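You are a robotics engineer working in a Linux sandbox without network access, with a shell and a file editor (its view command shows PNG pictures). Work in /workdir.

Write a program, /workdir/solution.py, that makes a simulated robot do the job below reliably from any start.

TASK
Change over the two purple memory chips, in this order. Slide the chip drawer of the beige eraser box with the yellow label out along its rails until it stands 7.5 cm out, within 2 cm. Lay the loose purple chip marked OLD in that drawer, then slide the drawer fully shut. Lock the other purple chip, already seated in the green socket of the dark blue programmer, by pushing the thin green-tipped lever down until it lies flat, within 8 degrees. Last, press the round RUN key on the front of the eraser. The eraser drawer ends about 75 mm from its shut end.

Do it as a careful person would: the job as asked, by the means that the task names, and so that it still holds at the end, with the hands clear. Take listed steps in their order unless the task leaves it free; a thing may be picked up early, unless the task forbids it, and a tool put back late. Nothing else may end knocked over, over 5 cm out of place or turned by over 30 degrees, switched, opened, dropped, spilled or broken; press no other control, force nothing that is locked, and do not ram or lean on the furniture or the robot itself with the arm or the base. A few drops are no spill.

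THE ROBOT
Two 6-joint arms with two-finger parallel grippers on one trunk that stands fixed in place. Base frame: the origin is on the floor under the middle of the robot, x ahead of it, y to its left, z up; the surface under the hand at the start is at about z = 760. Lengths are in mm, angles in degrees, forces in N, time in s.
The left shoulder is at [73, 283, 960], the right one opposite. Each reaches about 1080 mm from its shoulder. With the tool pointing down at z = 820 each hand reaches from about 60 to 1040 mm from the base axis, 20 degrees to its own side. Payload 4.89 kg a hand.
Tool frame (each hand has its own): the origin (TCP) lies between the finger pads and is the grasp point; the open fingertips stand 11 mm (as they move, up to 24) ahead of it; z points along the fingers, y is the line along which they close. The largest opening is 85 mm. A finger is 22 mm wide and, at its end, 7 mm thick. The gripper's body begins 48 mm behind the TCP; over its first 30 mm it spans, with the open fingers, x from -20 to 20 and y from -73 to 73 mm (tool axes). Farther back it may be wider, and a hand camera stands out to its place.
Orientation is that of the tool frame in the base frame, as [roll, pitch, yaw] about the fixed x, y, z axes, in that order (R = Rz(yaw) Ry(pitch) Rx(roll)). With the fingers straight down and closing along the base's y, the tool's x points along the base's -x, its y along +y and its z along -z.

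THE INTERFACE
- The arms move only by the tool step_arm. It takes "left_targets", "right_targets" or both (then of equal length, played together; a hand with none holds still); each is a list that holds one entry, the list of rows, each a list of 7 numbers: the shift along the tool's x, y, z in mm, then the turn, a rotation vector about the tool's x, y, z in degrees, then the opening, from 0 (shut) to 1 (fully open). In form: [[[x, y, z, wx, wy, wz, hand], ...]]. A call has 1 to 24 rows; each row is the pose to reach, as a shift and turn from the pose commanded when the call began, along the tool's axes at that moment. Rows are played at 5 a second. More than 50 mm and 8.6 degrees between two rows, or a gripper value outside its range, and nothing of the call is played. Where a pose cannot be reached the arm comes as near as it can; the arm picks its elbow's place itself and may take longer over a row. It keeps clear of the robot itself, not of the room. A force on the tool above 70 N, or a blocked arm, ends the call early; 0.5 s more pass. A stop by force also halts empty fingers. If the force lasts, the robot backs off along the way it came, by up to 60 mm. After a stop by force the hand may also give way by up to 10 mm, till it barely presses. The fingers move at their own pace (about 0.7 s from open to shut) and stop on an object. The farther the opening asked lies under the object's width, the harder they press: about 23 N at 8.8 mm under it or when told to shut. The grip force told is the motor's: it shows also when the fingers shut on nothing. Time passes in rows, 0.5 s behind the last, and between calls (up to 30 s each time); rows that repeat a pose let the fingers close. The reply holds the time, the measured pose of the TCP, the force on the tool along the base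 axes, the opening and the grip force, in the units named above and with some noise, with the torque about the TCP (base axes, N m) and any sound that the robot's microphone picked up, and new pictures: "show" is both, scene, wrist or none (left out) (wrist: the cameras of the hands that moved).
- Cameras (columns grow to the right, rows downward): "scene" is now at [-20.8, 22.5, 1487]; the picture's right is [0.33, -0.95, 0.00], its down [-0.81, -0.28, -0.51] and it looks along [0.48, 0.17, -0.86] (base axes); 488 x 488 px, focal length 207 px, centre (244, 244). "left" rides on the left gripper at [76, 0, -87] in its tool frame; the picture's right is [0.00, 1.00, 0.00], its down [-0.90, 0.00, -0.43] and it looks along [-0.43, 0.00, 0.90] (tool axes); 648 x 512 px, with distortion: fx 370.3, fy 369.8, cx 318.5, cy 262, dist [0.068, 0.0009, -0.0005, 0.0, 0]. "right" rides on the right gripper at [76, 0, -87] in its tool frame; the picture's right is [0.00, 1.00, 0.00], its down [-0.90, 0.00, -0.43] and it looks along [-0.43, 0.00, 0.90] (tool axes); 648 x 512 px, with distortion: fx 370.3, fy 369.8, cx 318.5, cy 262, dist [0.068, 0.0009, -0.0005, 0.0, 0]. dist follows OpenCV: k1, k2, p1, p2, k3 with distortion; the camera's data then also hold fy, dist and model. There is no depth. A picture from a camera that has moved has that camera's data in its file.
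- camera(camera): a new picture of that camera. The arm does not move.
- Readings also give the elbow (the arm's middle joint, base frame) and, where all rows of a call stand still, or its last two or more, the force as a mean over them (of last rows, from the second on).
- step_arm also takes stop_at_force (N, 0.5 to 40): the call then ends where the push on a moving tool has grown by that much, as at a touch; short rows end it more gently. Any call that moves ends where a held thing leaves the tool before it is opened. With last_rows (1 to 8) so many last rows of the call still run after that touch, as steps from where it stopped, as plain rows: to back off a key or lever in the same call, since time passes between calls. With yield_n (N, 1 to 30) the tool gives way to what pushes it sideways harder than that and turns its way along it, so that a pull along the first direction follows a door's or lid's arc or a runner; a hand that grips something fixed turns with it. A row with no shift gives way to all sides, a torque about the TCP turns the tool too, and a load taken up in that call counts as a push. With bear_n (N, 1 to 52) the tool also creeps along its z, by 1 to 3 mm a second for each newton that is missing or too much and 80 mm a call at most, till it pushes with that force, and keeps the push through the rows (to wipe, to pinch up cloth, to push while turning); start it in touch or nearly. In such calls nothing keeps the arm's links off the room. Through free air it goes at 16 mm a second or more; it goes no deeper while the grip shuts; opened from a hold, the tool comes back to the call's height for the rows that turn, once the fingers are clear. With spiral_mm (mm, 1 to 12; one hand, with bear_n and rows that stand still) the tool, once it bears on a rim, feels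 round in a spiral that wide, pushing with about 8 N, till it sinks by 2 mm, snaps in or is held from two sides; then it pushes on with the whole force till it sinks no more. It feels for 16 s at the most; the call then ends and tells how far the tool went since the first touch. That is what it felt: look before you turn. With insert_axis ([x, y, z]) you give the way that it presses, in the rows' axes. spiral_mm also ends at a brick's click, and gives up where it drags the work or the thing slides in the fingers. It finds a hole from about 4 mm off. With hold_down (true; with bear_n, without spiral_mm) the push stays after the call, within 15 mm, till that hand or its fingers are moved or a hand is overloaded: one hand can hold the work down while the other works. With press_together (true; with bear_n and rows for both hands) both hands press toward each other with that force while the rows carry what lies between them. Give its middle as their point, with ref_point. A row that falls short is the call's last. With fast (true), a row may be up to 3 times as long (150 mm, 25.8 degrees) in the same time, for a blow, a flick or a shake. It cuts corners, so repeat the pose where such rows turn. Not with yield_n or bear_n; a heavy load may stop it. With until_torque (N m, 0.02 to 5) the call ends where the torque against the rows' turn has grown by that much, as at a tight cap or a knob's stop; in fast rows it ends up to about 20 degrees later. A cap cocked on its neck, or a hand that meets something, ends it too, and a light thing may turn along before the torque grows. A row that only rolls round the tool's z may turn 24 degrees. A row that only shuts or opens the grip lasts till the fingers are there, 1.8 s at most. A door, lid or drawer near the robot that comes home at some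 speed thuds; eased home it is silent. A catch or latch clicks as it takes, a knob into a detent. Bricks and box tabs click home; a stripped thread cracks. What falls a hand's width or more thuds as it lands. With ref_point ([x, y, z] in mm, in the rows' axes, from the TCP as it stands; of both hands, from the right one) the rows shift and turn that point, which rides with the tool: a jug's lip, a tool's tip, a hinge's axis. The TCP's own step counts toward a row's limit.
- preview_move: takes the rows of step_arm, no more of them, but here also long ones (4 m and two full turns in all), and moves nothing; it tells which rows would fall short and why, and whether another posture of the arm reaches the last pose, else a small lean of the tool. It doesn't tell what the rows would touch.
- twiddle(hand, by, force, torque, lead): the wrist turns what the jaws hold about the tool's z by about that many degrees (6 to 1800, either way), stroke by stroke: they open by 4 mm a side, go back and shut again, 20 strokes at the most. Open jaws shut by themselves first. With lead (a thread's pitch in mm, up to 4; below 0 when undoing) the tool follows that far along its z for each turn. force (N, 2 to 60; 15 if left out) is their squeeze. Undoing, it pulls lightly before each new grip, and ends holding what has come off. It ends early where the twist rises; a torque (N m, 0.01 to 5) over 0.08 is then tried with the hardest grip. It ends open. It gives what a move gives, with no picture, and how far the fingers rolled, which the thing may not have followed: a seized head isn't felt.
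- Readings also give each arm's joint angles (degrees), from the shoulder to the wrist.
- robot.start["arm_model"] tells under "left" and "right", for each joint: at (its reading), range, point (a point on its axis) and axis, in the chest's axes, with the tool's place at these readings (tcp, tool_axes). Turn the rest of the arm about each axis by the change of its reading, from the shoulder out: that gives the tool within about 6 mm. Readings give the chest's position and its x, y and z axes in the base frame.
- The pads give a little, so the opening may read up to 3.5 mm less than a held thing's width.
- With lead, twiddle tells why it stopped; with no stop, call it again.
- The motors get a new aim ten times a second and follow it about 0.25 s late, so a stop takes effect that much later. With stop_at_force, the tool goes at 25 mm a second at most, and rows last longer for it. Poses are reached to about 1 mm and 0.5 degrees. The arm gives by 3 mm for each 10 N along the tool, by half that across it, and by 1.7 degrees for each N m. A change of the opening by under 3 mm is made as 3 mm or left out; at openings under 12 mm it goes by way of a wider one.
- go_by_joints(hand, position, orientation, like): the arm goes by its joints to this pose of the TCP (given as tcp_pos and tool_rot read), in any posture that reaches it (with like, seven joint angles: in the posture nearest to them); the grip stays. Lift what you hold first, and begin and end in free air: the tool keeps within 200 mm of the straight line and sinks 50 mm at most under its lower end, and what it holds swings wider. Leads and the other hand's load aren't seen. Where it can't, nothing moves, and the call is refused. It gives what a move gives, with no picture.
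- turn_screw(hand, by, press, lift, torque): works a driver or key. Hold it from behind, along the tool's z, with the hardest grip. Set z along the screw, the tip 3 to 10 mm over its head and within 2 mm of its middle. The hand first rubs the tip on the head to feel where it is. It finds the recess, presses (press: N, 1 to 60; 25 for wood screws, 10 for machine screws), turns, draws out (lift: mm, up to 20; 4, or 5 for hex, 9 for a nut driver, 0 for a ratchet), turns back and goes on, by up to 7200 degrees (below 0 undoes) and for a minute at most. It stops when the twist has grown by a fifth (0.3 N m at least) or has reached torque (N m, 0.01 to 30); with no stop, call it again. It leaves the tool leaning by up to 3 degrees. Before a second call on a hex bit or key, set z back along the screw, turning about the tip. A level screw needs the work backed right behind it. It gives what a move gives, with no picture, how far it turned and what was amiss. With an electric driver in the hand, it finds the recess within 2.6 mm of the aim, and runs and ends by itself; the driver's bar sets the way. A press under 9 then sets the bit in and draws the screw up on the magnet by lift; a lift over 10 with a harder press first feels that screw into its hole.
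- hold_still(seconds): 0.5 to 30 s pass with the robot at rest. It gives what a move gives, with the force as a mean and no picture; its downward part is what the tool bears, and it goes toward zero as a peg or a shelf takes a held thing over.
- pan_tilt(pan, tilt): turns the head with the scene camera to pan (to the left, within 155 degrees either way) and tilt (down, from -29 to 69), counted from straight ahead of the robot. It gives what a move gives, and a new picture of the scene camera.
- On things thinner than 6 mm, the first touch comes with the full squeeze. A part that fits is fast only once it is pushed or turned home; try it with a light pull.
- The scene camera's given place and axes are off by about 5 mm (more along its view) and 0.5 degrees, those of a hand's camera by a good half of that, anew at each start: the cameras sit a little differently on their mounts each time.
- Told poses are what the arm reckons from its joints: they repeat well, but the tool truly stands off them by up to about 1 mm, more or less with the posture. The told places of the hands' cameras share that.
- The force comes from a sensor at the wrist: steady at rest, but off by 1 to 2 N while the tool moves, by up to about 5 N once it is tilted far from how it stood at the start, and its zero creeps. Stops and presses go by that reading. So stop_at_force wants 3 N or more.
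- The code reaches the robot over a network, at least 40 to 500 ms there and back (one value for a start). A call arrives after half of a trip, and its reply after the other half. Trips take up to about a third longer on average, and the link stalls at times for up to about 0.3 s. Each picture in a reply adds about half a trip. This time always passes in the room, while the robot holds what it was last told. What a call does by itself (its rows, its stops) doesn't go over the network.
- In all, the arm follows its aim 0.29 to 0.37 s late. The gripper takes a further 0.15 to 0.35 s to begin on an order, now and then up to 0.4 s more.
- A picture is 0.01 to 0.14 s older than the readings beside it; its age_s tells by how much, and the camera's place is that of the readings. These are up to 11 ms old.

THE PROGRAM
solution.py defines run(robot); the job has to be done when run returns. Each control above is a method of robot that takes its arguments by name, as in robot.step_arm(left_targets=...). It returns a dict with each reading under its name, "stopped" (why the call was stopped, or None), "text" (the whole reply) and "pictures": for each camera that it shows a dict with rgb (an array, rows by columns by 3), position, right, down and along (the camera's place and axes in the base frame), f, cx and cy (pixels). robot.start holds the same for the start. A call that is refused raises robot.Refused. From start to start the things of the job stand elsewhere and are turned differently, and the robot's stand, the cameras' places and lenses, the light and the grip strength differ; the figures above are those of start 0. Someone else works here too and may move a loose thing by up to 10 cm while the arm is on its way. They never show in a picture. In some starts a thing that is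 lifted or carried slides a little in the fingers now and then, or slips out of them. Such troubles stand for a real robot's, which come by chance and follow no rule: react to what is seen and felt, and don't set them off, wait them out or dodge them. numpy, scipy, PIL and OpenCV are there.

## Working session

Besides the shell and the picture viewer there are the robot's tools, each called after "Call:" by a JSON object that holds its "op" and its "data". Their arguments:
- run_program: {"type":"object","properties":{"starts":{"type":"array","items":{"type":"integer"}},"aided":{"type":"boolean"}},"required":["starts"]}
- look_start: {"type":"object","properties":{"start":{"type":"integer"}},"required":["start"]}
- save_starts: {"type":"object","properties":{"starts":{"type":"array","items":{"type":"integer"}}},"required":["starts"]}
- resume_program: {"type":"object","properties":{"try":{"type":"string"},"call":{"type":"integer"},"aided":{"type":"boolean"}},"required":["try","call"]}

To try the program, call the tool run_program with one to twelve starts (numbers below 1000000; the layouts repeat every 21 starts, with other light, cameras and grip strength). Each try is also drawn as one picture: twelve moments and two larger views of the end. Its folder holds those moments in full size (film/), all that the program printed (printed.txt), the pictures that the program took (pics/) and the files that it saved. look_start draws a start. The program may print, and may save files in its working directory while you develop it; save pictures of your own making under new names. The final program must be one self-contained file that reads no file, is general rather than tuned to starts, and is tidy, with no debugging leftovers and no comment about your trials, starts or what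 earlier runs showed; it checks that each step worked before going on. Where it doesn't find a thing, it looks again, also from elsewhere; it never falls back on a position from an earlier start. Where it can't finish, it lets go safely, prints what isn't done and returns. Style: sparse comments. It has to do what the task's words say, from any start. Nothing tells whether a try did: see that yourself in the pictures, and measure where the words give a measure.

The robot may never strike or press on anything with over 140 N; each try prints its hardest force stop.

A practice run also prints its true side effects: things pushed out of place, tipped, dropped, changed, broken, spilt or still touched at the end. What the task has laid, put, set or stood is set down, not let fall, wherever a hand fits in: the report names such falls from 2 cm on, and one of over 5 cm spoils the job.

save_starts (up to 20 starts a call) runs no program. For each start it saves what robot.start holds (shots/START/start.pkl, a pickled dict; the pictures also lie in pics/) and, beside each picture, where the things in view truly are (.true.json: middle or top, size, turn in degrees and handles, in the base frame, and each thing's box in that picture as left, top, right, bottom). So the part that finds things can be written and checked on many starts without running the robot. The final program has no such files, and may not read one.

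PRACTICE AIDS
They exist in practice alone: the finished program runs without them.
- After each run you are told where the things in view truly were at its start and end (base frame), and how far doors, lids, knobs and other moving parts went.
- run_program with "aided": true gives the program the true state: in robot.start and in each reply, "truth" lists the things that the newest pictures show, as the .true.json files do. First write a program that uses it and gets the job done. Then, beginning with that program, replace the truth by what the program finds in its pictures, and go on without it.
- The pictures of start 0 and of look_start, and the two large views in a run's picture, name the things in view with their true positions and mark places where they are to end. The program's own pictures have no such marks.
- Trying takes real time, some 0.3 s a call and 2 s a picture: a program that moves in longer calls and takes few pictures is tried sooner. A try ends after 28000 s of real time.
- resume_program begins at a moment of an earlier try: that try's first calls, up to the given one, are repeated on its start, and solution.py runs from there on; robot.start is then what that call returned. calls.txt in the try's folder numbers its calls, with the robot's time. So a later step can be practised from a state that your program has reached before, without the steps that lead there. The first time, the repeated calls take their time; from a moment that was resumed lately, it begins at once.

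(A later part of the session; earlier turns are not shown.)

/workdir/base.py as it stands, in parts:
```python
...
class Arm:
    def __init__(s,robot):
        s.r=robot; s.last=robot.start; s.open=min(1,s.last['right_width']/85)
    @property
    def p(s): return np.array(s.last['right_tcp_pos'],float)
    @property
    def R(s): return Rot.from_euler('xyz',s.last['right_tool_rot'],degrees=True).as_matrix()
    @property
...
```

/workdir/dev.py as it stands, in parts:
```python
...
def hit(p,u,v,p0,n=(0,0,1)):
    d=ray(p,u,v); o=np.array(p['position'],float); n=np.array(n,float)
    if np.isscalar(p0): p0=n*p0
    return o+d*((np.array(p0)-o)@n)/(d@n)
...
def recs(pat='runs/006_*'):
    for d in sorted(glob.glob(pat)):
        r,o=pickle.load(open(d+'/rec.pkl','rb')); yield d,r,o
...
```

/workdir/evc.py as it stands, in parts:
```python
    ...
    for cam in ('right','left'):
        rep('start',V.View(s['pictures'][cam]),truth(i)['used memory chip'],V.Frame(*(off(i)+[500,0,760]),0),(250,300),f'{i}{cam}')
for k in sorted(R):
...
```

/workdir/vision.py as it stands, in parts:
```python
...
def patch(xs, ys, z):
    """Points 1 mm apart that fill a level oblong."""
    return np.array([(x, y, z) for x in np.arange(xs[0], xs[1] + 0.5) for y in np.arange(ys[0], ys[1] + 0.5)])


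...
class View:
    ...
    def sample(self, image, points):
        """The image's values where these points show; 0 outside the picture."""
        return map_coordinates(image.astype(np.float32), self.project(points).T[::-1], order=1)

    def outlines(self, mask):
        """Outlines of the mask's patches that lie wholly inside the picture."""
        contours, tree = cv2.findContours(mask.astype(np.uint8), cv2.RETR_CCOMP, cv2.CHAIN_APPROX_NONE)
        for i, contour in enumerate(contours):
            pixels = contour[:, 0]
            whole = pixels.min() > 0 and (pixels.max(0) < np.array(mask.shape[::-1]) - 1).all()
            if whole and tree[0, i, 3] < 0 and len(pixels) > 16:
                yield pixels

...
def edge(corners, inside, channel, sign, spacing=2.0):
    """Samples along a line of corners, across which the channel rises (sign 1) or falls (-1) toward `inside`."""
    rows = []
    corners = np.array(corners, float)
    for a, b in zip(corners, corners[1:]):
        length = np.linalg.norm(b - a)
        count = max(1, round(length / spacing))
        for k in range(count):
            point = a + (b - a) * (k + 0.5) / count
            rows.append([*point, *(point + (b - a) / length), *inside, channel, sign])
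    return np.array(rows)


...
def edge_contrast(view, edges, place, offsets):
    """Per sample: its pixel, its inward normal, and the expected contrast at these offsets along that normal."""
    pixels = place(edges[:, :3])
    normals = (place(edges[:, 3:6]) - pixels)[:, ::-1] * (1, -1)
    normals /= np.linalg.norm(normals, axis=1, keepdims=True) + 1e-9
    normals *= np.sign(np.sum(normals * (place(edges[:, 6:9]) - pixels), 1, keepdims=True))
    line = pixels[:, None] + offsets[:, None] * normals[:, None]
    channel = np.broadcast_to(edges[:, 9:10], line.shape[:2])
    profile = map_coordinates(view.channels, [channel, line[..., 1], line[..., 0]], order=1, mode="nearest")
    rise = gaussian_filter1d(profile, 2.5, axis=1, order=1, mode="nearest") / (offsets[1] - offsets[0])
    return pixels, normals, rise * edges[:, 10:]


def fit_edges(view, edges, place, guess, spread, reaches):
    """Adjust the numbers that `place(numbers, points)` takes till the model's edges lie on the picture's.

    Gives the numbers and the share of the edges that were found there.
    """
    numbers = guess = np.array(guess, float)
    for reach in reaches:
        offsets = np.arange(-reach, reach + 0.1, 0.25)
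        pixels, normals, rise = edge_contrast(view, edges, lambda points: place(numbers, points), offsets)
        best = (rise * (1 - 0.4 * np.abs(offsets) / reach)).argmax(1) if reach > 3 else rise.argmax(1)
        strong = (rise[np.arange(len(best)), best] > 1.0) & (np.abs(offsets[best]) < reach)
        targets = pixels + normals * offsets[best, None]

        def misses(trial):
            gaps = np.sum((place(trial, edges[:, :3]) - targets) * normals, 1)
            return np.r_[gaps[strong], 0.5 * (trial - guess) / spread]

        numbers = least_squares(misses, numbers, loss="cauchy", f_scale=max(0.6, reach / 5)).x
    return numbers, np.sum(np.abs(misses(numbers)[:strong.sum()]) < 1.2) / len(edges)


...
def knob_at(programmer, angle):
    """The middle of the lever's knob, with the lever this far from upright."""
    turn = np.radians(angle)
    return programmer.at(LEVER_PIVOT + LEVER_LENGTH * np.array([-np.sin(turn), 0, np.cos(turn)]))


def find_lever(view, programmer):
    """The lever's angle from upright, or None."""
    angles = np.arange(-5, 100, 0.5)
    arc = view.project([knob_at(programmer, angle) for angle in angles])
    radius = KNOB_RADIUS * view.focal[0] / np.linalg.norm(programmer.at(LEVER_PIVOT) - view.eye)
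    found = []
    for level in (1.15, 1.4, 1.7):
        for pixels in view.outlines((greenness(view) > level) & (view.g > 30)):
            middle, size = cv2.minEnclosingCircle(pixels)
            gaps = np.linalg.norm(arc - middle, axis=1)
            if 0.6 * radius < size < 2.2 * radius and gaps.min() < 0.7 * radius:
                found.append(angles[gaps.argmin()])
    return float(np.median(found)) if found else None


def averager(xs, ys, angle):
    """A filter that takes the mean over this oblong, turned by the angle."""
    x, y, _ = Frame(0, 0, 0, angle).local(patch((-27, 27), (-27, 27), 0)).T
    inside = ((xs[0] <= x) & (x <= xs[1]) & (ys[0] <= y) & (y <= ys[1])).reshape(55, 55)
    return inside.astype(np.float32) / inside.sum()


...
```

```bash
cd /workdir && cat > solution.py <<'E'
"""Change over the memory chips with the right arm and its hand camera. Lengths in mm, angles in degrees."""
import itertools

import cv2
import numpy as np
from scipy.ndimage import gaussian_filter1d, map_coordinates
from scipy.optimize import least_squares
from scipy.spatial.transform import Rotation

UP = np.array([0.0, 0.0, 1.0])
BENCH = 760.0
LIGHT, WARM, GREEN, PURPLE = range(4)

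# Eraser frame: on the bench under the middle of its front, x into the box. Drawer parts are given shut.
LABEL_MIDDLE = (73.2, -0.5, 86.0)
LABEL_SIZE = (79.2, 30.8)
RUN_KEY = (-5.0, -42.0, 64.0)
HANDLE = (-29.0, 0.0, 24.0)
HANDLE_WIDTH = 58.0
TRAY_MIDDLE = (39.0, 0.0, 10.5)
TRAY_REACH = (40, 52)
DRAWER_GOAL = 75.0

# Programmer frame: on the bench under its middle, x from the lever toward the far end of the socket.
SOCKET_MIDDLE = (0.0, 22.0, 34.0)
SOCKET_SIZE = (56.0, 27.0)
LEVER_PIVOT = (-22.0, 38.0, 34.0)
LEVER_LENGTH = 27.0
LEVER_FLAT = 88.0
KNOB_RADIUS = 4.0

CHIP_LENGTH, CHIP_WIDTH, CHIP_HEIGHT = 36.0, 16.0, 7.0

# Stands of the hand in the eraser frame: (TCP, yaw, tilt).
HUB = ((-250, -80, 170), 0, 15)
ERASER_STANDS = [((-66, -10, 150), 0, 27), ((-90, -25, 140), 8, 27), ((-110, -10, 165), 0, 30)]
SURVEY_STANDS = [((-410, -110, 248), 0, 10), ((-330, -50, 200), 15, 15), ((-330, -210, 220), 0, 15),
                 ((-480, -150, 248), 0, 0), ((-410, -280, 248), 0, 10), ((-250, -60, 170), 0, 20)]
WORK_AREA, WORK_REACH = (-310, -160, 0), (280, 290)

FULL_OPENING = 85.0
FINGER_HALF_WIDTH = 11.0
CHIP_TILT = 20.0  # the lean keeps the wrist within reach and away from the eraser
FRONT_TILT = 30.0
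CARRY_HEIGHT = 58.0


class Setback(Exception):
    """A step did not go as planned."""


# ---------------------------------------------------------------- geometry

def heading(yaw):
    return np.array([np.cos(np.radians(yaw)), np.sin(np.radians(yaw)), 0.0])


def bearing(vector):
    return np.degrees(np.arctan2(vector[1], vector[0]))


def wrap(angle, about=0.0, period=360.0):
    return about + (angle - about + period / 2) % period - period / 2


def patch(xs, ys, z):
    """Points 1 mm apart that fill a level oblong."""
    x, y = np.meshgrid(np.arange(xs[0], xs[1] + 0.5), np.arange(ys[0], ys[1] + 0.5), indexing="ij")
    return np.c_[x.ravel(), y.ravel(), np.full(x.size, z)]


class Frame:
    """Where a thing stands, and which way it faces."""

    def __init__(self, x, y, z, yaw):
        self.origin = np.array([x, y, z], float)
        self.yaw = float(yaw)
        self.axes = np.array([heading(yaw), heading(yaw + 90), UP])

    @classmethod
    def placing(cls, local, point, yaw):
        return cls(*(point - cls(0, 0, 0, yaw).at(local)), yaw)

    def at(self, local):
        return self.origin + np.asarray(local, float) @ self.axes

    def local(self, point):
        return (np.asarray(point, float) - self.origin) @ self.axes.T

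    def shifted(self, local):
        return Frame(*self.at(local), self.yaw)

    def stand(self, local, yaw, tilt):
        return self.at(local), self.yaw + yaw, tilt


# ---------------------------------------------------------------- seeing

class View:
    """A picture and its camera; `mount` is how far the camera sits off its told place, in its own axes."""

    def __init__(self, picture, mount):
        self.axes = np.array([picture[k] for k in ("right", "down", "along")], float)
        self.eye = picture["position"] + mount @ self.axes
        self.focal = np.array([picture["f"], picture.get("fy", picture["f"])])
        self.centre = np.array([picture["cx"], picture["cy"]])
        self.dist = np.array(picture.get("dist", np.zeros(5)), float)
        rgb = cv2.GaussianBlur(picture["rgb"].astype(np.float32), (0, 0), 0.9)
        r, g, b = self.r, self.g, self.b = cv2.split(rgb + 2)
        purple = np.where(r > g, 100 * np.log(r * b / g ** 2), 0).clip(-55, 40)  # wood under -25, grey near 0
        self.channels = np.array([g, r - b, g - r, purple])

    def project(self, points):
        seen = (np.asarray(points, float) - self.eye) @ self.axes.T
        x, y = np.moveaxis(seen[..., :2] / np.maximum(seen[..., 2:], 1.0), -1, 0).clip(-1.5, 1.5)
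        k1, k2, p1, p2, k3 = self.dist
        r2 = x * x + y * y
        radial = 1 + r2 * (k1 + r2 * (k2 + r2 * k3))
        bent = [x * radial + 2 * p1 * x * y + p2 * (r2 + 2 * x * x),
                y * radial + 2 * p2 * x * y + p1 * (r2 + 2 * y * y)]
        return np.stack(bent, -1) * self.focal + self.centre

    def on_level(self, pixels, z):
        flat = ((np.asarray(pixels, float) - self.centre) / self.focal).reshape(-1, 1, 2)
        flat = cv2.undistortPoints(flat, np.eye(3), self.dist).reshape(-1, 2)
        rays = np.c_[flat, np.ones(len(flat))] @ self.axes
        return self.eye + rays * ((z - self.eye[2]) / np.minimum(rays[:, 2:], -1e-3))

    def sample(self, image, points):
        """The image's values where these points show; 0 outside the picture."""
        return map_coordinates(image.astype(np.float32), self.project(points).T[::-1], order=1)

    def greener_than(self, level):
        return ((self.g > level * self.r) & (self.g > 30)).astype(np.uint8)

    def oblongs(self, masks, z, size):
        """Patches that look like an oblong of this size at height z, best first: (middle, bearing)."""
        found = []
        for pixels in itertools.chain(*map(outlines, masks)):
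            points = self.on_level(pixels, z)[:, :2].astype(np.float32)
            middle, (length, width), angle = cv2.minAreaRect(points)
            if length < width:
                length, width, angle = width, length, angle + 90
            if width > 1:
                misfit = np.abs(np.log(np.array([length, width]) / size)).max()
                fill = cv2.contourArea(cv2.convexHull(points)) / (length * width)
                if misfit < 0.45 and fill > 0.7:
                    found.append((misfit - fill, np.array([*middle, z]), angle))
        return [entry[1:] for entry in sorted(found, key=lambda entry: entry[0])]


def outlines(mask):
    """Outlines of the mask's patches that lie wholly inside the picture."""
    contours, tree = cv2.findContours(mask.astype(np.uint8), cv2.RETR_CCOMP, cv2.CHAIN_APPROX_NONE)
    for i, contour in enumerate(contours):
        pixels = contour[:, 0]
        whole = pixels.min() > 0 and (pixels.max(0) < np.array(mask.shape[::-1]) - 1).all()
        if whole and tree[0, i, 3] < 0 and len(pixels) > 16:
            yield pixels


def edge(corners, inside, channel, sign, spacing=2.0):
    """Samples along a line of corners, across which the channel rises (sign 1) or falls (-1) toward `inside`."""
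    rows = []
    corners = np.array(corners, float)
    for a, b in zip(corners, corners[1:]):
        length = np.linalg.norm(b - a)
        count = max(1, round(length / spacing))
        for k in range(count):
            point = a + (b - a) * (k + 0.5) / count
            rows.append([*point, *(point + (b - a) / length), *inside, channel, sign])
    return np.array(rows)


def oblong(middle, a, b, channel, sign):
    return edge(middle + np.array([(1, 1), (1, -1), (-1, -1), (-1, 1), (1, 1)]) @ [a, b], middle, channel, sign)


def disc(middle, a, b, channel, sign):
    turns = np.linspace(0, 2 * np.pi, 17)
    return edge(middle + np.c_[np.cos(turns), np.sin(turns)] @ [a, b], middle, channel, sign)


PAD_EDGES = np.vstack([
    part for s in (1, -1) for part in (
        edge([(11, s * 44.0, -24), (11, s * 44.0, 7)], (11, s * 47, -8), LIGHT, 1),
        edge([(11, s * 49.1, -24), (11, s * 49.1, -2)], (11, s * 47, -8), LIGHT, 1),
        edge([(11, s * 44.7, -25.9), (11, s * 48.8, -25.9)], (11, s * 47, -8), LIGHT, 1, spacing=0.4),
        edge([(11, s * 44.0, 8.0), (11, s * 49.0, 8.0)], (11, s * 47, -8), WARM, -1, spacing=0.5),
        edge([(9, s * 41.1, 8.0), (-9, s * 41.1, 8.0)], (0, s * 41.1, -8), WARM, -1))])

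ERASER_EDGES = np.vstack([
    oblong(LABEL_MIDDLE, (0, LABEL_SIZE[0] / 2, 0), (LABEL_SIZE[1] / 2, 0, 0), WARM, 1),
    oblong((-1.0, 24.7, 65.6), (0, 30.8, 0), (0, 0, 10.9), LIGHT, -1),  # display
    disc((-1.4, -18.2, 65.7), (0, 4.0, 0), (0, 0, 4.0), LIGHT, -1),  # pilot lamp
    edge([(0.7, -46, 36.9), (0.7, 46, 36.9)], (0, 0, 60), LIGHT, 1)])  # top of the drawer's slot

DRAWER_EDGES = np.vstack([
    part for s in (1, -1) for part in (
        edge([(-3.2, s * 33, 3.7), (-3.2, s * 56, 3.7)], (-3, 0, 22), LIGHT, -1),  # front plate
        edge([(-3.2, s * 58.2, 7), (-3.2, s * 58.2, 37)], (-3, 0, 22), LIGHT, -1),
        edge([(-31.9, 0, 24.6), (-31.9, s * 17, 24.6)], (-10, 0, 24), WARM, -1))])  # handle

PROGRAMMER_EDGES = np.vstack([
    disc((-22.0, -28.3, 30.6), (8.2, 0, 0), (0, 8.2, 0), LIGHT, 1),  # keys
    disc((9.9, -28.3, 30.6), (8.2, 0, 0), (0, 8.2, 0), LIGHT, 1),
    edge([(-26, 34.7, 37.4), (27.8, 34.7, 37.4), (27.8, 8.5, 37.4), (-26, 8.5, 37.4)], SOCKET_MIDDLE, GREEN, 1),
    edge([(-25.3, 10, 27.3), (-25.3, 34, 27.3)], SOCKET_MIDDLE, GREEN, 1),
    edge([(41.0, -42, 27), (41.0, 5, 27)], (0, 0, 27), WARM, -1),  # case
    edge([(-43.1, -42, 0), (-43.1, 30, 0)], (0, 0, 27), WARM, -1)])

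CHIP_EDGES = oblong((0, 0, 4.5), (CHIP_LENGTH / 2 + 1, 0, 0), (0, CHIP_WIDTH / 2, 0), PURPLE, 1)


def edge_contrast(view, edges, place, offsets):
    """Per sample: its pixel, its inward normal, and the expected contrast at these offsets along that normal."""
    pixels = place(edges[:, :3])
    normals = (place(edges[:, 3:6]) - pixels)[:, ::-1] * (1, -1)
    normals /= np.linalg.norm(normals, axis=1, keepdims=True) + 1e-9
    normals *= np.sign(np.sum(normals * (place(edges[:, 6:9]) - pixels), 1, keepdims=True))
    line = pixels[:, None] + offsets[:, None] * normals[:, None]
    channel = np.broadcast_to(edges[:, 9:10], line.shape[:2])
    profile = map_coordinates(view.channels, [channel, line[..., 1], line[..., 0]], order=1, mode="nearest")
    rise = gaussian_filter1d(profile, 2.5, axis=1, order=1, mode="nearest") / (offsets[1] - offsets[0])
    return pixels, normals, rise * edges[:, 10:]


def best_guess(view, edges, place, guesses):
    def agreement(numbers):
        rise = edge_contrast(view, edges, lambda points: place(numbers, points), np.arange(-4, 4.1, 0.5))[2]
        return np.clip(rise[:, 6:11].max(1), 0, 4).sum()

    return max(map(np.array, guesses), key=agreement)


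def fit_edges(view, edges, place, guess, spread, reaches):
    """Adjust the numbers that `place(numbers, points)` takes till the model's edges lie on the picture's.

    Gives the numbers and the share of the edges that were found there.
    """
    numbers = guess = np.array(guess, float)
    for reach in reaches:
        offsets = np.arange(-reach, reach + 0.1, 0.25)
        pixels, normals, rise = edge_contrast(view, edges, lambda points: place(numbers, points), offsets)
        best = (rise * (1 - 0.4 * np.abs(offsets) / reach) if reach > 3 else rise).argmax(1)
        strong = (rise[np.arange(len(best)), best] > 1.0) & (np.abs(offsets[best]) < reach)
        targets = pixels + normals * offsets[best, None]

        def misses(trial):
            gaps = np.sum((place(trial, edges[:, :3]) - targets) * normals, 1)
            return np.r_[gaps[strong], 0.5 * (trial - guess) / spread]

        numbers = least_squares(misses, numbers, loss="cauchy", f_scale=max(0.6, reach / 5)).x
    return numbers, np.sum(np.abs(misses(numbers)[:strong.sum()]) < 1.2) / len(edges)


def fit_thing(view, edges, guesses, least_share, height_spread=3.0):
    """The frame that fits a thing's edges best from these guesses, or None."""
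    def place(numbers, points):
        return view.project(Frame(*numbers).at(points))

    fits = [fit_edges(view, edges, place, [*guess.origin, guess.yaw], [10, 10, height_spread, 10], (10, 6, 3, 2))
            for guess in guesses]
    numbers, share = max(fits, key=lambda fit: fit[1], default=(None, 0.0))
    return Frame(*numbers) if share >= least_share else None


def find_mount(picture, tcp, axes):
    """How far the hand camera sits off its told place, from the pale sides of the open pads; or None."""
    view = View(picture, np.zeros(3))

    def place(mount, points):
        return view.project(tcp + points @ axes.T - mount @ view.axes)

    shifts = itertools.product(range(-9, 10), range(-9, 10), range(-12, 13, 2))
    mount, share = fit_edges(view, PAD_EDGES, place, best_guess(view, PAD_EDGES, place, shifts), 3.0, (5, 3, 2))
    return mount if share > 0.65 else None


def find_eraser(view):
    yellow = [(view.b < level * view.g) & (view.g > 60) for level in (0.3, 0.45, 0.6)]
    guesses = [Frame.placing(LABEL_MIDDLE, middle, wrap(angle + 90, bearing(middle - view.eye), 180))
               for middle, angle in view.oblongs(yellow, BENCH + LABEL_MIDDLE[2], LABEL_SIZE)[:5]]
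    return fit_thing(view, ERASER_EDGES, guesses, 0.75)


def find_drawer(view, eraser):
    """How far the drawer stands out, or None."""
    def place(out, points):
        return view.project(eraser.at(points - [out[0], 0, 0]))

    guess = best_guess(view, DRAWER_EDGES, place, np.arange(-2.0, 95)[:, None])
    (out,), share = fit_edges(view, DRAWER_EDGES, place, guess, 5.0, (3, 2))
    return out if share > 0.5 else None


def find_programmer(view):
    green = [cv2.morphologyEx(view.greener_than(level), cv2.MORPH_CLOSE, np.ones((3, 3))) for level in (1.3, 1.6)]
    sockets = view.oblongs(green, BENCH + SOCKET_MIDDLE[2], SOCKET_SIZE)
    guesses = [Frame.placing(SOCKET_MIDDLE, middle, wrap(angle + turn))
               for middle, angle in sockets[:3] for turn in (0, 180)]
    return fit_thing(view, PROGRAMMER_EDGES, guesses, 0.75)


def knob_at(programmer, angle):
    """The middle of the lever's knob, with the lever this far from upright."""
    turn = np.radians(angle)
    return programmer.at(LEVER_PIVOT + LEVER_LENGTH * np.array([-np.sin(turn), 0, np.cos(turn)]))


def find_lever(view, programmer):
    """The lever's angle from upright, or None."""
    angles = np.arange(-5, 100, 0.5)
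    arc = view.project([knob_at(programmer, angle) for angle in angles])
    radius = KNOB_RADIUS * view.focal[0] / np.linalg.norm(programmer.at(LEVER_PIVOT) - view.eye)
    found = []
    for level in (1.15, 1.4, 1.7):
        for pixels in outlines(view.greener_than(level)):
            middle, size = cv2.minEnclosingCircle(pixels)
            gaps = np.linalg.norm(arc - middle, axis=1)
            if 0.6 * radius < size < 2.2 * radius and gaps.min() < 0.7 * radius:
                found.append(angles[gaps.argmin()])
    return float(np.median(found)) if found else None


def averager(xs, ys, angle):
    """A filter that takes the mean over this oblong, turned by the angle."""
    x, y, _ = Frame(0, 0, 0, angle).local(patch((-27, 27), (-27, 27), 0)).T
    inside = ((xs[0] <= x) & (x <= xs[1]) & (ys[0] <= y) & (y <= ys[1])).reshape(55, 55)
    return inside.astype(np.float32) / inside.sum()


def find_chip(view, surface, reach, contrast):
    """The frame (x along its length) of a purple chip within reach of the surface's origin, or None.

    It has to stand out on all four sides, which the chip in the socket and the black chips in their tray do not.
    """
    spots = surface.at(patch((-reach[0], reach[0]), (-reach[1], reach[1]), 4.5))
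    tint = view.sample(view.channels[PURPLE], spots).reshape(2 * reach[0] + 1, -1)
    parts = [((-16, 16), (-5, 5)), ((-14, 14), (10.5, 14)), ((-14, 14), (-14, -10.5)),
             ((21.5, 25), (-5, 5)), ((-25, -21.5), (-5, 5))]
    found = []
    for angle in range(0, 180, 10):
        top, *sides = (cv2.filter2D(tint, -1, averager(xs, ys, angle), borderType=cv2.BORDER_CONSTANT)
                       for xs, ys in parts)
        scores = top - np.max(sides, 0) + 2 * np.minimum(top - 15, 0)
        found.append((scores.max(), scores.argmax(), angle))
    score, spot, angle = max(found)
    if score < contrast:
        return None
    guess = Frame(*spots[spot, :2], surface.origin[2], surface.yaw + angle)
    return fit_thing(view, CHIP_EDGES, [guess], 0.4, height_spread=0.01)


def plan_grasp(view, chip, ahead, failed):
    """The hand's yaw and the chip's span between the fingers, such that fingers and hand stay over bare wood."""
    clutter = view.channels[PURPLE] > -15

    def cost(grasp):
        yaw, span = grasp
        hand = Frame(*chip.origin, yaw)
        finger = patch((-10, 16), (span / 2 + 5, span / 2 + 17), 3)
        under_fingers = max(view.sample(clutter, hand.at(finger * (1, side, 1))).mean() for side in (1, -1))
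        under_hand = view.sample(clutter, hand.at(patch((-90, -20), (-70, 70), 0))).mean()
        repeats = sum(abs(wrap(yaw - other)) < 20 for other in failed)
        return (6 * under_fingers + 3 * under_hand + 0.6 * (span > CHIP_WIDTH) + ((yaw - ahead - 50) / 130) ** 2
                + 0.5 * repeats)

    grasps = [(wrap(chip.yaw + 90 * k, ahead + 40), CHIP_LENGTH if k % 2 else CHIP_WIDTH) for k in range(4)]
    return min((grasp for grasp in grasps if -60 < grasp[0] - ahead < 145), key=cost)


# ---------------------------------------------------------------- moving

def tool_axes(yaw, tilt):
    """Fingers down, closing across the heading, their tips leaning ahead by the tilt."""
    return Rotation.from_euler("ZY", [yaw, -tilt], degrees=True).as_matrix() @ np.diag([-1.0, 1.0, -1.0])


def finger_reach(opening):
    """How far the fingertips stand ahead of the TCP."""
    return np.interp(opening, [0, 16, 30, 44, 58, 85], [24.0, 24.2, 23.5, 21.8, 19.0, 11.0])


def tip_stand(point, yaw, tilt, corner=0.0, opening=0.0):
    """The stand that puts the fingertips at a point: their middle, or their near (1) or far (-1) corner."""
    return point - tool_axes(yaw, tilt) @ [corner * FINGER_HALF_WIDTH, 0, finger_reach(opening)], yaw, tilt


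class Arm:
    def __init__(self, robot):
        self.robot = robot
        self.opening = FULL_OPENING
        self.mounts = []
        self.take(robot.start)
        self.calibrate()

    def take(self, reading):
        self.reading = reading
        self.tcp = np.array(reading["right_tcp_pos"], float)
        self.axes = Rotation.from_euler("xyz", reading["right_tool_rot"], degrees=True).as_matrix()
        self.yaw = wrap(bearing(self.axes[:, 1]) - 90, 40)
        self.tilt = np.degrees(np.arcsin(self.axes[:, 2] @ heading(self.yaw)))
        self.width = reading["right_width"]

    def calibrate(self):
        picture = self.reading["pictures"].get("right")
        if picture and self.width > FULL_OPENING - 1 and len(self.mounts) < 5:
            mount = find_mount(picture, self.tcp, self.axes)
            if mount is not None:
                self.mounts.append(mount)

    def move(self, tcp, yaw=None, tilt=None, opening=None, stride=35.0, rest=0, touch=None, show="none"):
        """Go straight there, `stride` mm a row. With `touch` (N), tells whether a touch ended the move."""
        start = np.r_[self.tcp, self.yaw, self.tilt]
        goal = np.r_[tcp, self.yaw if yaw is None else yaw, self.tilt if tilt is None else tilt]
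        if opening is not None:
            self.opening = float(np.clip(opening, 0, FULL_OPENING))
        count = max(1, np.linalg.norm((goal - start)[:3]) / stride, np.abs(goal - start)[3:].sum() / 6)
        path = [*np.linspace(start, goal, int(np.ceil(count)) + 1)[1:], *[goal] * rest]
        options = {"stop_at_force": touch} if touch else {}
        self.heard = ""
        while path:
            part, path = path[:24], path[24:]
            self.take(self.robot.step_arm(right_targets=[[self.row(stand) for stand in part]],
                                          show="none" if path else show, **options))
            self.heard += str(self.reading.get("heard", ""))
            if self.reading["stopped"]:
                if touch and "as much as was asked" in self.reading["stopped"]:
                    return True
                raise Setback(self.reading["stopped"])
        if np.linalg.norm(self.tcp - goal[:3]) > 8 or abs(self.yaw - goal[3]) > 5:
            raise Setback("the hand fell short of its place")
        return False

    def row(self, stand):
        turn = Rotation.from_matrix(self.axes.T @ tool_axes(*stand[3:])).as_rotvec(degrees=True)
        return np.r_[(stand[:3] - self.tcp) @ self.axes, turn, self.opening / FULL_OPENING].tolist()

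    def shift(self, offset, **options):
        return self.move(self.tcp + offset, **options)

    def grip(self, opening):
        self.move(self.tcp, opening=opening, rest=5)

    def look(self, stand, opening=FULL_OPENING, **options):
        if self.move(*stand, opening=opening, rest=3, show="wrist", **options):
            raise Setback("the hand touched something on its way")
        self.calibrate()
        return View(self.reading["pictures"]["right"], np.median(self.mounts or [np.zeros(3)], 0))


# ---------------------------------------------------------------- the job

class Job:
    def __init__(self, robot):
        self.arm = Arm(robot)
        self.eraser = None
        self.drawer_out = None
        self.chip_span = None  # while the chip is in the fingers
        self.failed_yaws = []

    def persist(self, step, tries):
        for _ in range(tries):
            try:
                return step()
            except Setback as setback:
                print(f"setback: {setback}")
                self.withdraw()
        raise Setback(f"gave up after {tries} tries")

    def withdraw(self):
        """Let go of whatever is held, setting the chip down first, and take the hand clear."""
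        arm = self.arm
        if self.holds_chip():
            arm.shift(-(arm.tcp[2] - BENCH) * UP, stride=2, touch=3)
        self.chip_span = None
        if arm.tcp[2] < BENCH + 110:
            arm.grip(arm.width + 14)
            arm.shift(-40 * arm.axes[:, 2], stride=15)
            arm.shift(max(0, BENCH + 120 - arm.tcp[2]) * UP)
        if self.eraser:
            arm.move(*self.eraser.stand(*HUB), opening=FULL_OPENING)

    def locate_eraser(self):
        here = np.r_[self.arm.tcp[:2], BENCH + 300]
        for place, yaw in itertools.product([here, here - (90, 0, 40), here - (140, -70, 60)], (40, 15, 65, -15)):
            self.eraser = find_eraser(self.arm.look((place, yaw, 35)))
            if self.eraser:
                self.arm.move(*self.eraser.stand(*HUB))
                return
        raise Setback("the eraser is not in sight")

    def inspect_eraser(self, stands=ERASER_STANDS):
        """Measure the eraser and its drawer from close by; gives the view."""
        for stand in [*stands, HUB, *stands]:
            view = self.arm.look(self.eraser.stand(*stand))
            eraser = find_eraser(view)
            if eraser:
                moved = np.linalg.norm(eraser.origin - self.eraser.origin)
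                self.eraser = eraser
                self.drawer_out = find_drawer(view, eraser)
                if stand is not HUB and moved < 25 and self.drawer_out is not None:
                    return view
        raise Setback("the eraser's drawer is not in sight")

    def slide_drawer(self, goal):
        """Take the handle by its sides and lead it along the rails, easing it over the last bit."""
        arm, eraser = self.arm, self.eraser

        def at(out, back=0.0, up=0.0):
            return eraser.at(np.add(HANDLE, (3 - out - back, 0, 8 + up)))

        arm.move(at(self.drawer_out, 16, 38), eraser.yaw, FRONT_TILT, opening=HANDLE_WIDTH + 18, rest=2)
        if arm.move(at(self.drawer_out), stride=5, rest=1, touch=6):
            raise Setback("the fingers met something at the handle")
        arm.grip(HANDLE_WIDTH - 13)
        if abs(arm.width - HANDLE_WIDTH) > 5:
            raise Setback("the handle is not between the fingers")
        easing = np.clip(self.drawer_out - goal, -8, 8)
        for out, stride in ((goal + easing, 5), (goal, 1)):
            if arm.move(at(out), stride=stride, rest=2, touch=20):
                raise Setback("the drawer sticks")
        arm.grip(HANDLE_WIDTH + 18)
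        arm.move(at(goal, 16, 38), stride=15)
        self.inspect_eraser()

    def open_drawer(self):
        self.inspect_eraser()
        if abs(self.drawer_out - DRAWER_GOAL) > 5:
            self.slide_drawer(DRAWER_GOAL)
        if abs(self.drawer_out - DRAWER_GOAL) > 5:
            raise Setback(f"the drawer stands {self.drawer_out:.0f} mm out")

    def shut_drawer(self):
        self.inspect_eraser()
        self.slide_drawer(-1.5)
        if self.drawer_out > 1.5:
            raise Setback(f"the drawer still stands {self.drawer_out:.0f} mm out")

    def holds_chip(self):
        return self.chip_span is not None and self.arm.width > 4

    def check_hold(self):
        if not self.holds_chip():
            raise Setback("the chip has left the fingers")

    def chip_stand(self, point, yaw, height, span=CHIP_WIDTH):
        """The stand with the fingers' lowest corner this high over a chip's place."""
        return tip_stand(point - 4 * heading(yaw) + height * UP, yaw, CHIP_TILT, corner=1, opening=span)

    def hover_over_chip(self):
        """Search the bench, and end just over the loose chip: (its frame, the hand's yaw, the span)."""
        arm, hub = self.arm, self.eraser.at(HUB[0]) * (1, 1, 0) + BENCH * UP
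        arm.move(*self.eraser.stand(*HUB))
        area = Frame(*self.eraser.at(WORK_AREA)[:2], BENCH, self.eraser.yaw)
        for contrast, stand in itertools.product((42, 27), SURVEY_STANDS):
            view = arm.look(self.eraser.stand(*stand))
            chip = find_chip(view, area, WORK_REACH, contrast)
            if not chip:
                continue
            yaw, span = plan_grasp(view, chip, self.eraser.yaw, self.failed_yaws)
            self.failed_yaws.append(yaw)
            arm.move(*self.chip_stand(hub, yaw, 110, span), opening=span + 30)
            arm.move(*self.chip_stand(chip.origin, yaw, 95, span))
            for height, room in ((65, 30), (22, 16), (22, 16), (22, 16)):
                view = arm.look(self.chip_stand(chip.origin, yaw, height, span), span + room, stride=5, touch=6)
                aim, chip = chip, find_chip(view, chip, (45, 45), 25)
                if not chip or np.linalg.norm(chip.origin - aim.origin) > 15:
                    break
                turn = wrap(chip.yaw - yaw + (90 if span > CHIP_WIDTH else 0), 0, 180)
                yaw += turn
                if height < 30 and np.linalg.norm(chip.origin - aim.origin) < 4 and abs(turn) < 6:
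                    return chip, yaw, span
            print("the chip is not where it was seen; looking again")
            self.failed_yaws.pop()
            self.withdraw()
        raise Setback("the loose chip is not in sight")

    def pick_chip(self):
        arm = self.arm
        chip, yaw, span = self.hover_over_chip()
        opening = span + 14
        if arm.move(*self.chip_stand(chip.origin, yaw, 4, opening), opening=opening, stride=3, rest=1, touch=4):
            raise Setback("the fingers came down on something")
        arm.shift(-10 * UP, stride=1, touch=3)
        arm.shift((1 + finger_reach(span) - finger_reach(opening)) * UP)
        arm.grip(0)
        if not 4 < arm.width < span + 5:
            raise Setback("the chip is not between the fingers")
        self.chip_span = span
        self.failed_yaws.pop()

    def carry_chip(self):
        """Bring the chip round the programmer, and set it on the drawer's floor."""
        arm, span = self.arm, self.chip_span
        floor = self.tray().origin
        carry = CARRY_HEIGHT + BENCH - self.eraser.origin[2]
        arm.shift(CARRY_HEIGHT * UP, stride=15)
        for point, yaw in ((self.eraser.at((-300, -80, carry)), arm.yaw),
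                           (self.eraser.at((-220, -5, carry)), self.eraser.yaw),
                           (np.r_[floor[:2], BENCH + CARRY_HEIGHT], self.eraser.yaw)):
            self.check_hold()
            arm.move(*self.chip_stand(point, yaw, 0, span), stride=25)
        self.check_hold()
        if not arm.move(*self.chip_stand(floor, self.eraser.yaw, 9, span), stride=4, rest=1, touch=4):
            if not arm.shift(-15 * UP, stride=1, touch=3):
                raise Setback("the drawer's floor was not felt")
        self.check_hold()
        if arm.tcp[2] > self.chip_stand(floor, self.eraser.yaw, 18, span)[0][2]:
            raise Setback("the chip met something above the drawer's floor")
        arm.grip(span + 14)
        self.chip_span = None
        arm.shift(60 * UP, stride=15)

    def tray(self):
        return self.eraser.shifted(np.subtract(TRAY_MIDDLE, (self.drawer_out, 0, 0)))

    def chip_in_drawer(self):
        for i in range(2):
            view = self.inspect_eraser(ERASER_STANDS[i:])
            if find_chip(view, self.tray(), TRAY_REACH, 13):
                return True
        return False

    def lay_chip(self):
        self.pick_chip()
        try:
            self.carry_chip()
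        except Setback as setback:
            print(f"setback: {setback}")
            self.withdraw()
        if not self.chip_in_drawer():
            self.open_drawer()
            raise Setback("the chip is not in the drawer")

    def inspect_programmer(self, programmer):
        """Measure the programmer and its lever from close by: (its frame, the lever's angle)."""
        for local, turn, tilt in (((-20, 10, 105), 0, 15), ((-35, 0, 110), 20, 15), ((-45, 20, 125), 0, 20)):
            view = self.arm.look((programmer.at(local), wrap(programmer.yaw, self.eraser.yaw, 180) + turn, tilt))
            seen = find_programmer(view)
            if seen:
                programmer, angle = seen, find_lever(view, seen)
                if angle is not None:
                    return programmer, angle
        raise Setback("the lever is not in sight")

    def lock_lever(self):
        arm = self.arm
        for stand in [HUB, *SURVEY_STANDS]:
            programmer = find_programmer(arm.look(self.eraser.stand(*stand)))
            if programmer:
                break
        else:
            raise Setback("the programmer is not in sight")
        programmer, angle = self.inspect_programmer(programmer)
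        yaw = wrap(programmer.yaw, self.eraser.yaw, 180)

        def on_knob(lever, gap):
            return tip_stand(knob_at(programmer, lever) - 2 * programmer.axes[0] + (KNOB_RADIUS + gap) * UP, yaw, 0)

        arm.move(*on_knob(angle, 35), opening=0, rest=4)
        if arm.move(*on_knob(angle, 5), stride=5, rest=1, touch=6):
            raise Setback("the fingers met something over the lever")
        for lever, gap, stride in ((max(angle, 70), 0, 2), (LEVER_FLAT, -3.5, 1)):
            if arm.move(*on_knob(lever, gap), stride=stride, rest=2, touch=3.5):
                break
        arm.shift(40 * UP, stride=15)
        _, angle = self.inspect_programmer(programmer)
        if angle < LEVER_FLAT - 2.5:
            raise Setback(f"the lever stands {LEVER_FLAT - angle:.0f} degrees short of flat")

    def press_run(self):
        arm = self.arm
        self.inspect_eraser()
        if self.drawer_out > 2.5:
            self.shut_drawer()

        def on_key(depth, up=0.0):
            return tip_stand(self.eraser.at(np.add(RUN_KEY, (depth, 0, up))), self.eraser.yaw, FRONT_TILT, corner=-1)

        arm.move(*on_key(-35, 25), opening=0, rest=4)
        arm.move(*on_key(-6), stride=8, rest=2)
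        clicked = False
        for depth in (3.5, 5.5, 7.5):
            touched = arm.move(*on_key(depth), stride=1, rest=1, touch=8)
            clicked = "click" in arm.heard
            if clicked or touched:
                break
        arm.move(*on_key(-35), stride=10)
        if not clicked:
            raise Setback("the RUN key did not click")

    def check_end(self):
        self.inspect_eraser()
        if self.drawer_out > 2.5:
            self.shut_drawer()


def run(robot):
    job = Job(robot)
    steps = [("find the eraser", job.locate_eraser, 1),
             ("slide the drawer out", job.open_drawer, 4),
             ("lay the OLD chip in the drawer", job.lay_chip, 7),
             ("shut the drawer", job.shut_drawer, 4),
             ("lock the socket lever", job.lock_lever, 4),
             ("press RUN", job.press_run, 2),
             ("check that the drawer stays shut", job.check_end, 2)]
    try:
        while steps:
            name, step, tries = steps[0]
            job.persist(step, tries)
            print(f"done: {name}")
            steps.pop(0)
    except (Setback, robot.Refused) as trouble:
        print(f"{trouble}; not done: {', '.join(step[0] for step in steps)}")
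    try:
        job.withdraw()
    except (Setback, robot.Refused) as trouble:
        print(f"the hand may not be clear: {trouble}")
E
python3 - <<'E'
from dev import *
import solution as V, time
M=pickle.load(open('mounts.pkl','rb'))
np.set_printoptions(precision=1,suppress=True,linewidth=200)
for i,(d,r,o) in enumerate(recs()):
    D={}
    for x in r: D.setdefault(x[0],x)
    v=V.View(D['E75'][1],M[i]); e=V.find_eraser(v); out=V.find_drawer(v,e)
    v=V.View(D['C'][1],M[i]); t=time.time(); c=V.find_chip(v,e.shifted(V.WORK_AREA),V.WORK_REACH,27); t=time.time()-t
    print(d[9:],e.origin-o,round(out,1),c and (c.origin-o,round(c.yaw),np.array(V.plan_grasp(v,c,0,[]))),round(t,1))
for i in range(0,21,3):
    s=start(i); print(i,V.find_mount(s['pictures']['right'],np.array(s['right_tcp_pos']),Rot.from_euler('xyz',s['right_tool_rot'],degrees=True).as_matrix()))
E
```

```text
start1 [810.7 130.2 759.8] 74.1 (array([399.6, -97.7, 759.8]), 36, array([36.5, 16. ])) 1.4
start10 [811.5 130.7 760.7] 75.7 (array([526. , 167.8, 760.7]), 111, array([110.8,  16. ])) 1.4
start15 [811.5 129.9 760.9] 74.7 (array([567.5,  55.4, 760.9]), 139, array([-41.4,  16. ])) 1.5
start20 [810.4 130.1 759.3] 75.2 (array([578. , -85.7, 759.3]), 12, array([12.1, 16. ])) 1.4
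start26 [810.4 129.8 759.1] 73.6 (array([ 505.3, -120.7,  759.1]), 59, array([58.7, 16. ])) 1.4
start3 [810.5 129.9 758.6] 74.1 (array([569.7, 186.2, 758.6]), 77, array([-12.8,  36. ])) 1.4
start34 [810.9 129.4 759.8] 75.8 (array([525. ,  32.4, 759.8]), 160, array([-20.,  16.])) 1.4
start8 [810.7 130.  760.2] 75.7 (array([461. , -89.4, 760.2]), 130, array([129.6,  16. ])) 1.5
0 [ 2.   0.5 -3.3]
3 [-2.3 -0.1  5.4]
6 [0.2 1.1 4.9]
9 [ 1.4 -0.1  3.4]
12 [5.  1.1 0.7]
15 [-1.   0.2 -1.2]
18 [2.6 0.2 4. ]
```

```bash
cd /workdir && python3 - <<'E'
s=open('solution.py').read()
s=s.replace('''    clutter = view.channels[PURPLE] > -15
''','''    rows, columns = np.indices(view.g.shape)
    behind_fingers = ((np.abs(columns - view.centre[0]) > 0.3 * view.focal[0])
                      & (rows - view.centre[1] > 0.1 * view.focal[1]))
    clutter = (view.channels[PURPLE] > -15) & ~behind_fingers
''')
s=s.replace("SURVEY_STANDS = [((-410, -110, 248), 0, 10)","SURVEY_STANDS = [((-440, -110, 248), 0, 17)")
open('solution.py','w').write(s)
E
```

```text
(no output)
```

Call:
{"op": "run_program", "data": {"starts": [45,59]}}

```text
start 45: the program ran to its end; ended at 141 s after 54 calls; force stops 0; side effects: none; picture: runs/007_start45/film.png
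truly, at the start (base frame, mm): eraser drawer middle [885.0, -20.0, 773.0], slid to 30.0 (shut 0.0, open 85.0); used memory chip middle [622.0, 37.0, 763.0], turned -12.0 degrees; eraser tray top [870.0, -20.0, 769.0], turned -90.0 degrees; socket lever middle [655.0, -72.0, 809.0], turned to 50.0 degrees (shut 0.0, open 88.0); eraser start key middle [859.0, -62.0, 824.0], slid to -0.0 (shut 0.0, open 2.0); write key middle [673.0, -138.0, 789.0], slid to -0.0 (shut 0.0, open 2.0); blank check key middle [705.0, -138.0, 789.0], slid to -0.0 (shut 0.0, open 2.0); blank memory chip middle [695.0, -88.0, 799.0], turned -90.0 degrees; static memory chip middle [697.0, -310.0, 768.0], turned -94.0 degrees; lamp arm middle [653.0, 29.0, 1172.0], turned to 50.0 degrees (shut 0.0, open 50.0); chip tray middle [698.0, -290.0, 766.0], turned -90.0 degrees; terminal power key middle [777.0, -225.0, 790.0], slid to -0.0 (shut 0.0, open 2.0); enter key middle [777.0, -271.0, 790.0], slid to -0.0 (shut 0.0, open 2.0); chip programmer middle [695.0, -110.0, 779.0], turned -90.0 degrees; timer chip middle [698.0, -348.0, 768.0], turned -85.0 degrees; memory test key middle [777.0, -317.0, 790.0], slid to -0.0 (shut 0.0, open 2.0)
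truly, at the end (base frame, mm): eraser drawer middle [915.0, -20.0, 773.0], slid to 0.0 (shut 0.0, open 85.0); used memory chip middle [899.0, -21.0, 774.0], turned -91.0 degrees; eraser tray top [900.0, -20.0, 769.0], turned -90.0 degrees; socket lever middle [649.0, -72.0, 795.0], turned to 88.0 degrees (shut 0.0, open 88.0); eraser start key middle [859.0, -62.0, 824.0], slid to -0.0 (shut 0.0, open 2.0); blank memory chip middle [695.0, -88.0, 799.0], turned -90.0 degrees; write key middle [673.0, -138.0, 789.0], slid to -0.0 (shut 0.0, open 2.0); blank check key middle [705.0, -138.0, 789.0], slid to -0.0 (shut 0.0, open 2.0); chip programmer middle [695.0, -110.0, 779.0], turned -90.0 degrees; desk lamp switch middle [569.0, 68.0, 795.0], slid to -0.0 (shut 0.0, open 2.0); terminal power key middle [777.0, -225.0, 790.0], slid to -0.0 (shut 0.0, open 2.0); programmer cable middle [798.0, -152.0, 766.0]; chip tray middle [698.0, -290.0, 766.0], turned -90.0 degrees; enter key middle [777.0, -271.0, 790.0], slid to -0.0 (shut 0.0, open 2.0); lamp arm middle [653.0, 29.0, 1172.0], turned to 50.0 degrees (shut 0.0, open 50.0); static memory chip middle [697.0, -310.0, 768.0], turned -94.0 degrees
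truly, parts that move: eraser drawer slides from 0 (shut) to 85 (open) mm: 30 at the start, -0 to 75.8 on the way, 0 at the end; socket lever turns from 0 (shut) to 88 (open) degrees: 50 at the start, 50 to 88 on the way, 88 at the end; eraser start key slides from 0 (shut) to 2 (open) mm: -0 at the start, -0 to 1.5 on the way, -0 at the end; write key slides from 0 (shut) to 2 (open) mm: -0 at the start, -0 to -0 on the way, -0 at the end; blank check key slides from 0 (shut) to 2 (open) mm: -0 at the start, -0 to -0 on the way, -0 at the end; lamp arm turns from 0 (shut) to 50 (open) degrees: 50 at the start, 50 to 50 on the way, 50 at the end; terminal power key slides from 0 (shut) to 2 (open) mm: -0 at the start, -0 to -0 on the way, -0 at the end; enter key slides from 0 (shut) to 2 (open) mm: -0 at the start, -0 to -0 on the way, -0 at the end
done: find the eraser
done: slide the drawer out
done: lay the OLD chip in the drawer
done: shut the drawer
done: lock the socket lever
done: press RUN
done: check that the drawer stays shut

start 59: the program ran to its end; ended at 163 s after 64 calls; force stops 0; side effects: none; picture: runs/007_start59/film.png
truly, at the start (base frame, mm): eraser drawer middle [985.0, 30.0, 773.0], slid to 30.0 (shut 0.0, open 85.0); used memory chip middle [613.0, -79.0, 763.0], turned 148.0 degrees; eraser tray top [970.0, 30.0, 769.0], turned -90.0 degrees; socket lever middle [755.0, -22.0, 809.0], turned to 50.0 degrees (shut 0.0, open 88.0); eraser start key middle [959.0, -12.0, 824.0], slid to -0.0 (shut 0.0, open 2.0); lamp arm middle [753.0, 79.0, 1172.0], turned to 50.0 degrees (shut 0.0, open 50.0); black wire reel middle [720.0, 402.0, 1046.0], turned -90.0 degrees; desk lamp switch middle [669.0, 118.0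, 795.0], slid to -0.0 (shut 0.0, open 2.0); green wire reel middle [700.0, 478.0, 1046.0], turned -90.0 degrees; yellow wire reel middle [720.0, 554.0, 1046.0], turned -90.0 degrees; write key middle [773.0, -88.0, 789.0], slid to -0.0 (shut 0.0, open 2.0); blank memory chip middle [795.0, -38.0, 799.0], turned -90.0 degrees; blank check key middle [805.0, -88.0, 789.0], slid to -0.0 (shut 0.0, open 2.0); chip programmer middle [795.0, -60.0, 779.0], turned -90.0 degrees; static memory chip middle [797.0, -260.0, 768.0], turned -94.0 degrees; chip tray middle [798.0, -240.0, 766.0], turned -90.0 degrees
truly, at the end (base frame, mm): eraser drawer middle [1016.0, 30.0, 773.0], slid to 0.0 (shut 0.0, open 85.0); used memory chip middle [1000.0, 32.0, 774.0], turned 90.0 degrees; eraser tray top [1001.0, 30.0, 769.0], turned -90.0 degrees; socket lever middle [749.0, -22.0, 795.0], turned to 88.0 degrees (shut 0.0, open 88.0); eraser start key middle [960.0, -11.0, 824.0], slid to -0.0 (shut 0.0, open 2.0); blank memory chip middle [795.0, -38.0, 799.0], turned -90.0 degrees; write key middle [773.0, -88.0, 789.0], slid to -0.0 (shut 0.0, open 2.0); blank check key middle [805.0, -88.0, 789.0], slid to -0.0 (shut 0.0, open 2.0); chip programmer middle [795.0, -60.0, 779.0], turned -90.0 degrees; desk lamp switch middle [669.0, 118.0, 795.0], slid to -0.0 (shut 0.0, open 2.0); terminal power key middle [877.0, -175.0, 790.0], slid to -0.0 (shut 0.0, open 2.0); programmer cable middle [898.0, -102.0, 766.0]; chip tray middle [798.0, -240.0, 766.0], turned -90.0 degrees; lamp arm middle [753.0, 79.0, 1172.0], turned to 50.0 degrees (shut 0.0, open 50.0); enter key middle [877.0, -221.0, 790.0], slid to -0.0 (shut 0.0, open 2.0); static memory chip middle [797.0, -260.0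, 768.0], turned -94.0 degrees
truly, parts that move: eraser drawer slides from 0 (shut) to 85 (open) mm: 30 at the start, -0 to 76 on the way, 0 at the end; socket lever turns from 0 (shut) to 88 (open) degrees: 50 at the start, 50 to 88 on the way, 88 at the end; eraser start key slides from 0 (shut) to 2 (open) mm: -0 at the start, -0 to 1.5 on the way, -0 at the end; lamp arm turns from 0 (shut) to 50 (open) degrees: 50 at the start, 50 to 50 on the way, 50 at the end; desk lamp switch slides from 0 (shut) to 2 (open) mm: -0 at the start, -0 to -0 on the way, -0 at the end; write key slides from 0 (shut) to 2 (open) mm: -0 at the start, -0 to -0 on the way, -0 at the end; blank check key slides from 0 (shut) to 2 (open) mm: -0 at the start, -0 to -0 on the way, -0 at the end; terminal power key slides from 0 (shut) to 2 (open) mm: -0 at the start, -0 to -0 on the way, -0 at the end
done: find the eraser
done: slide the drawer out
the chip is not where it was seen; looking again
done: lay the OLD chip in the drawer
done: shut the drawer
done: lock the socket lever
done: press RUN
done: check that the drawer stays shut
```

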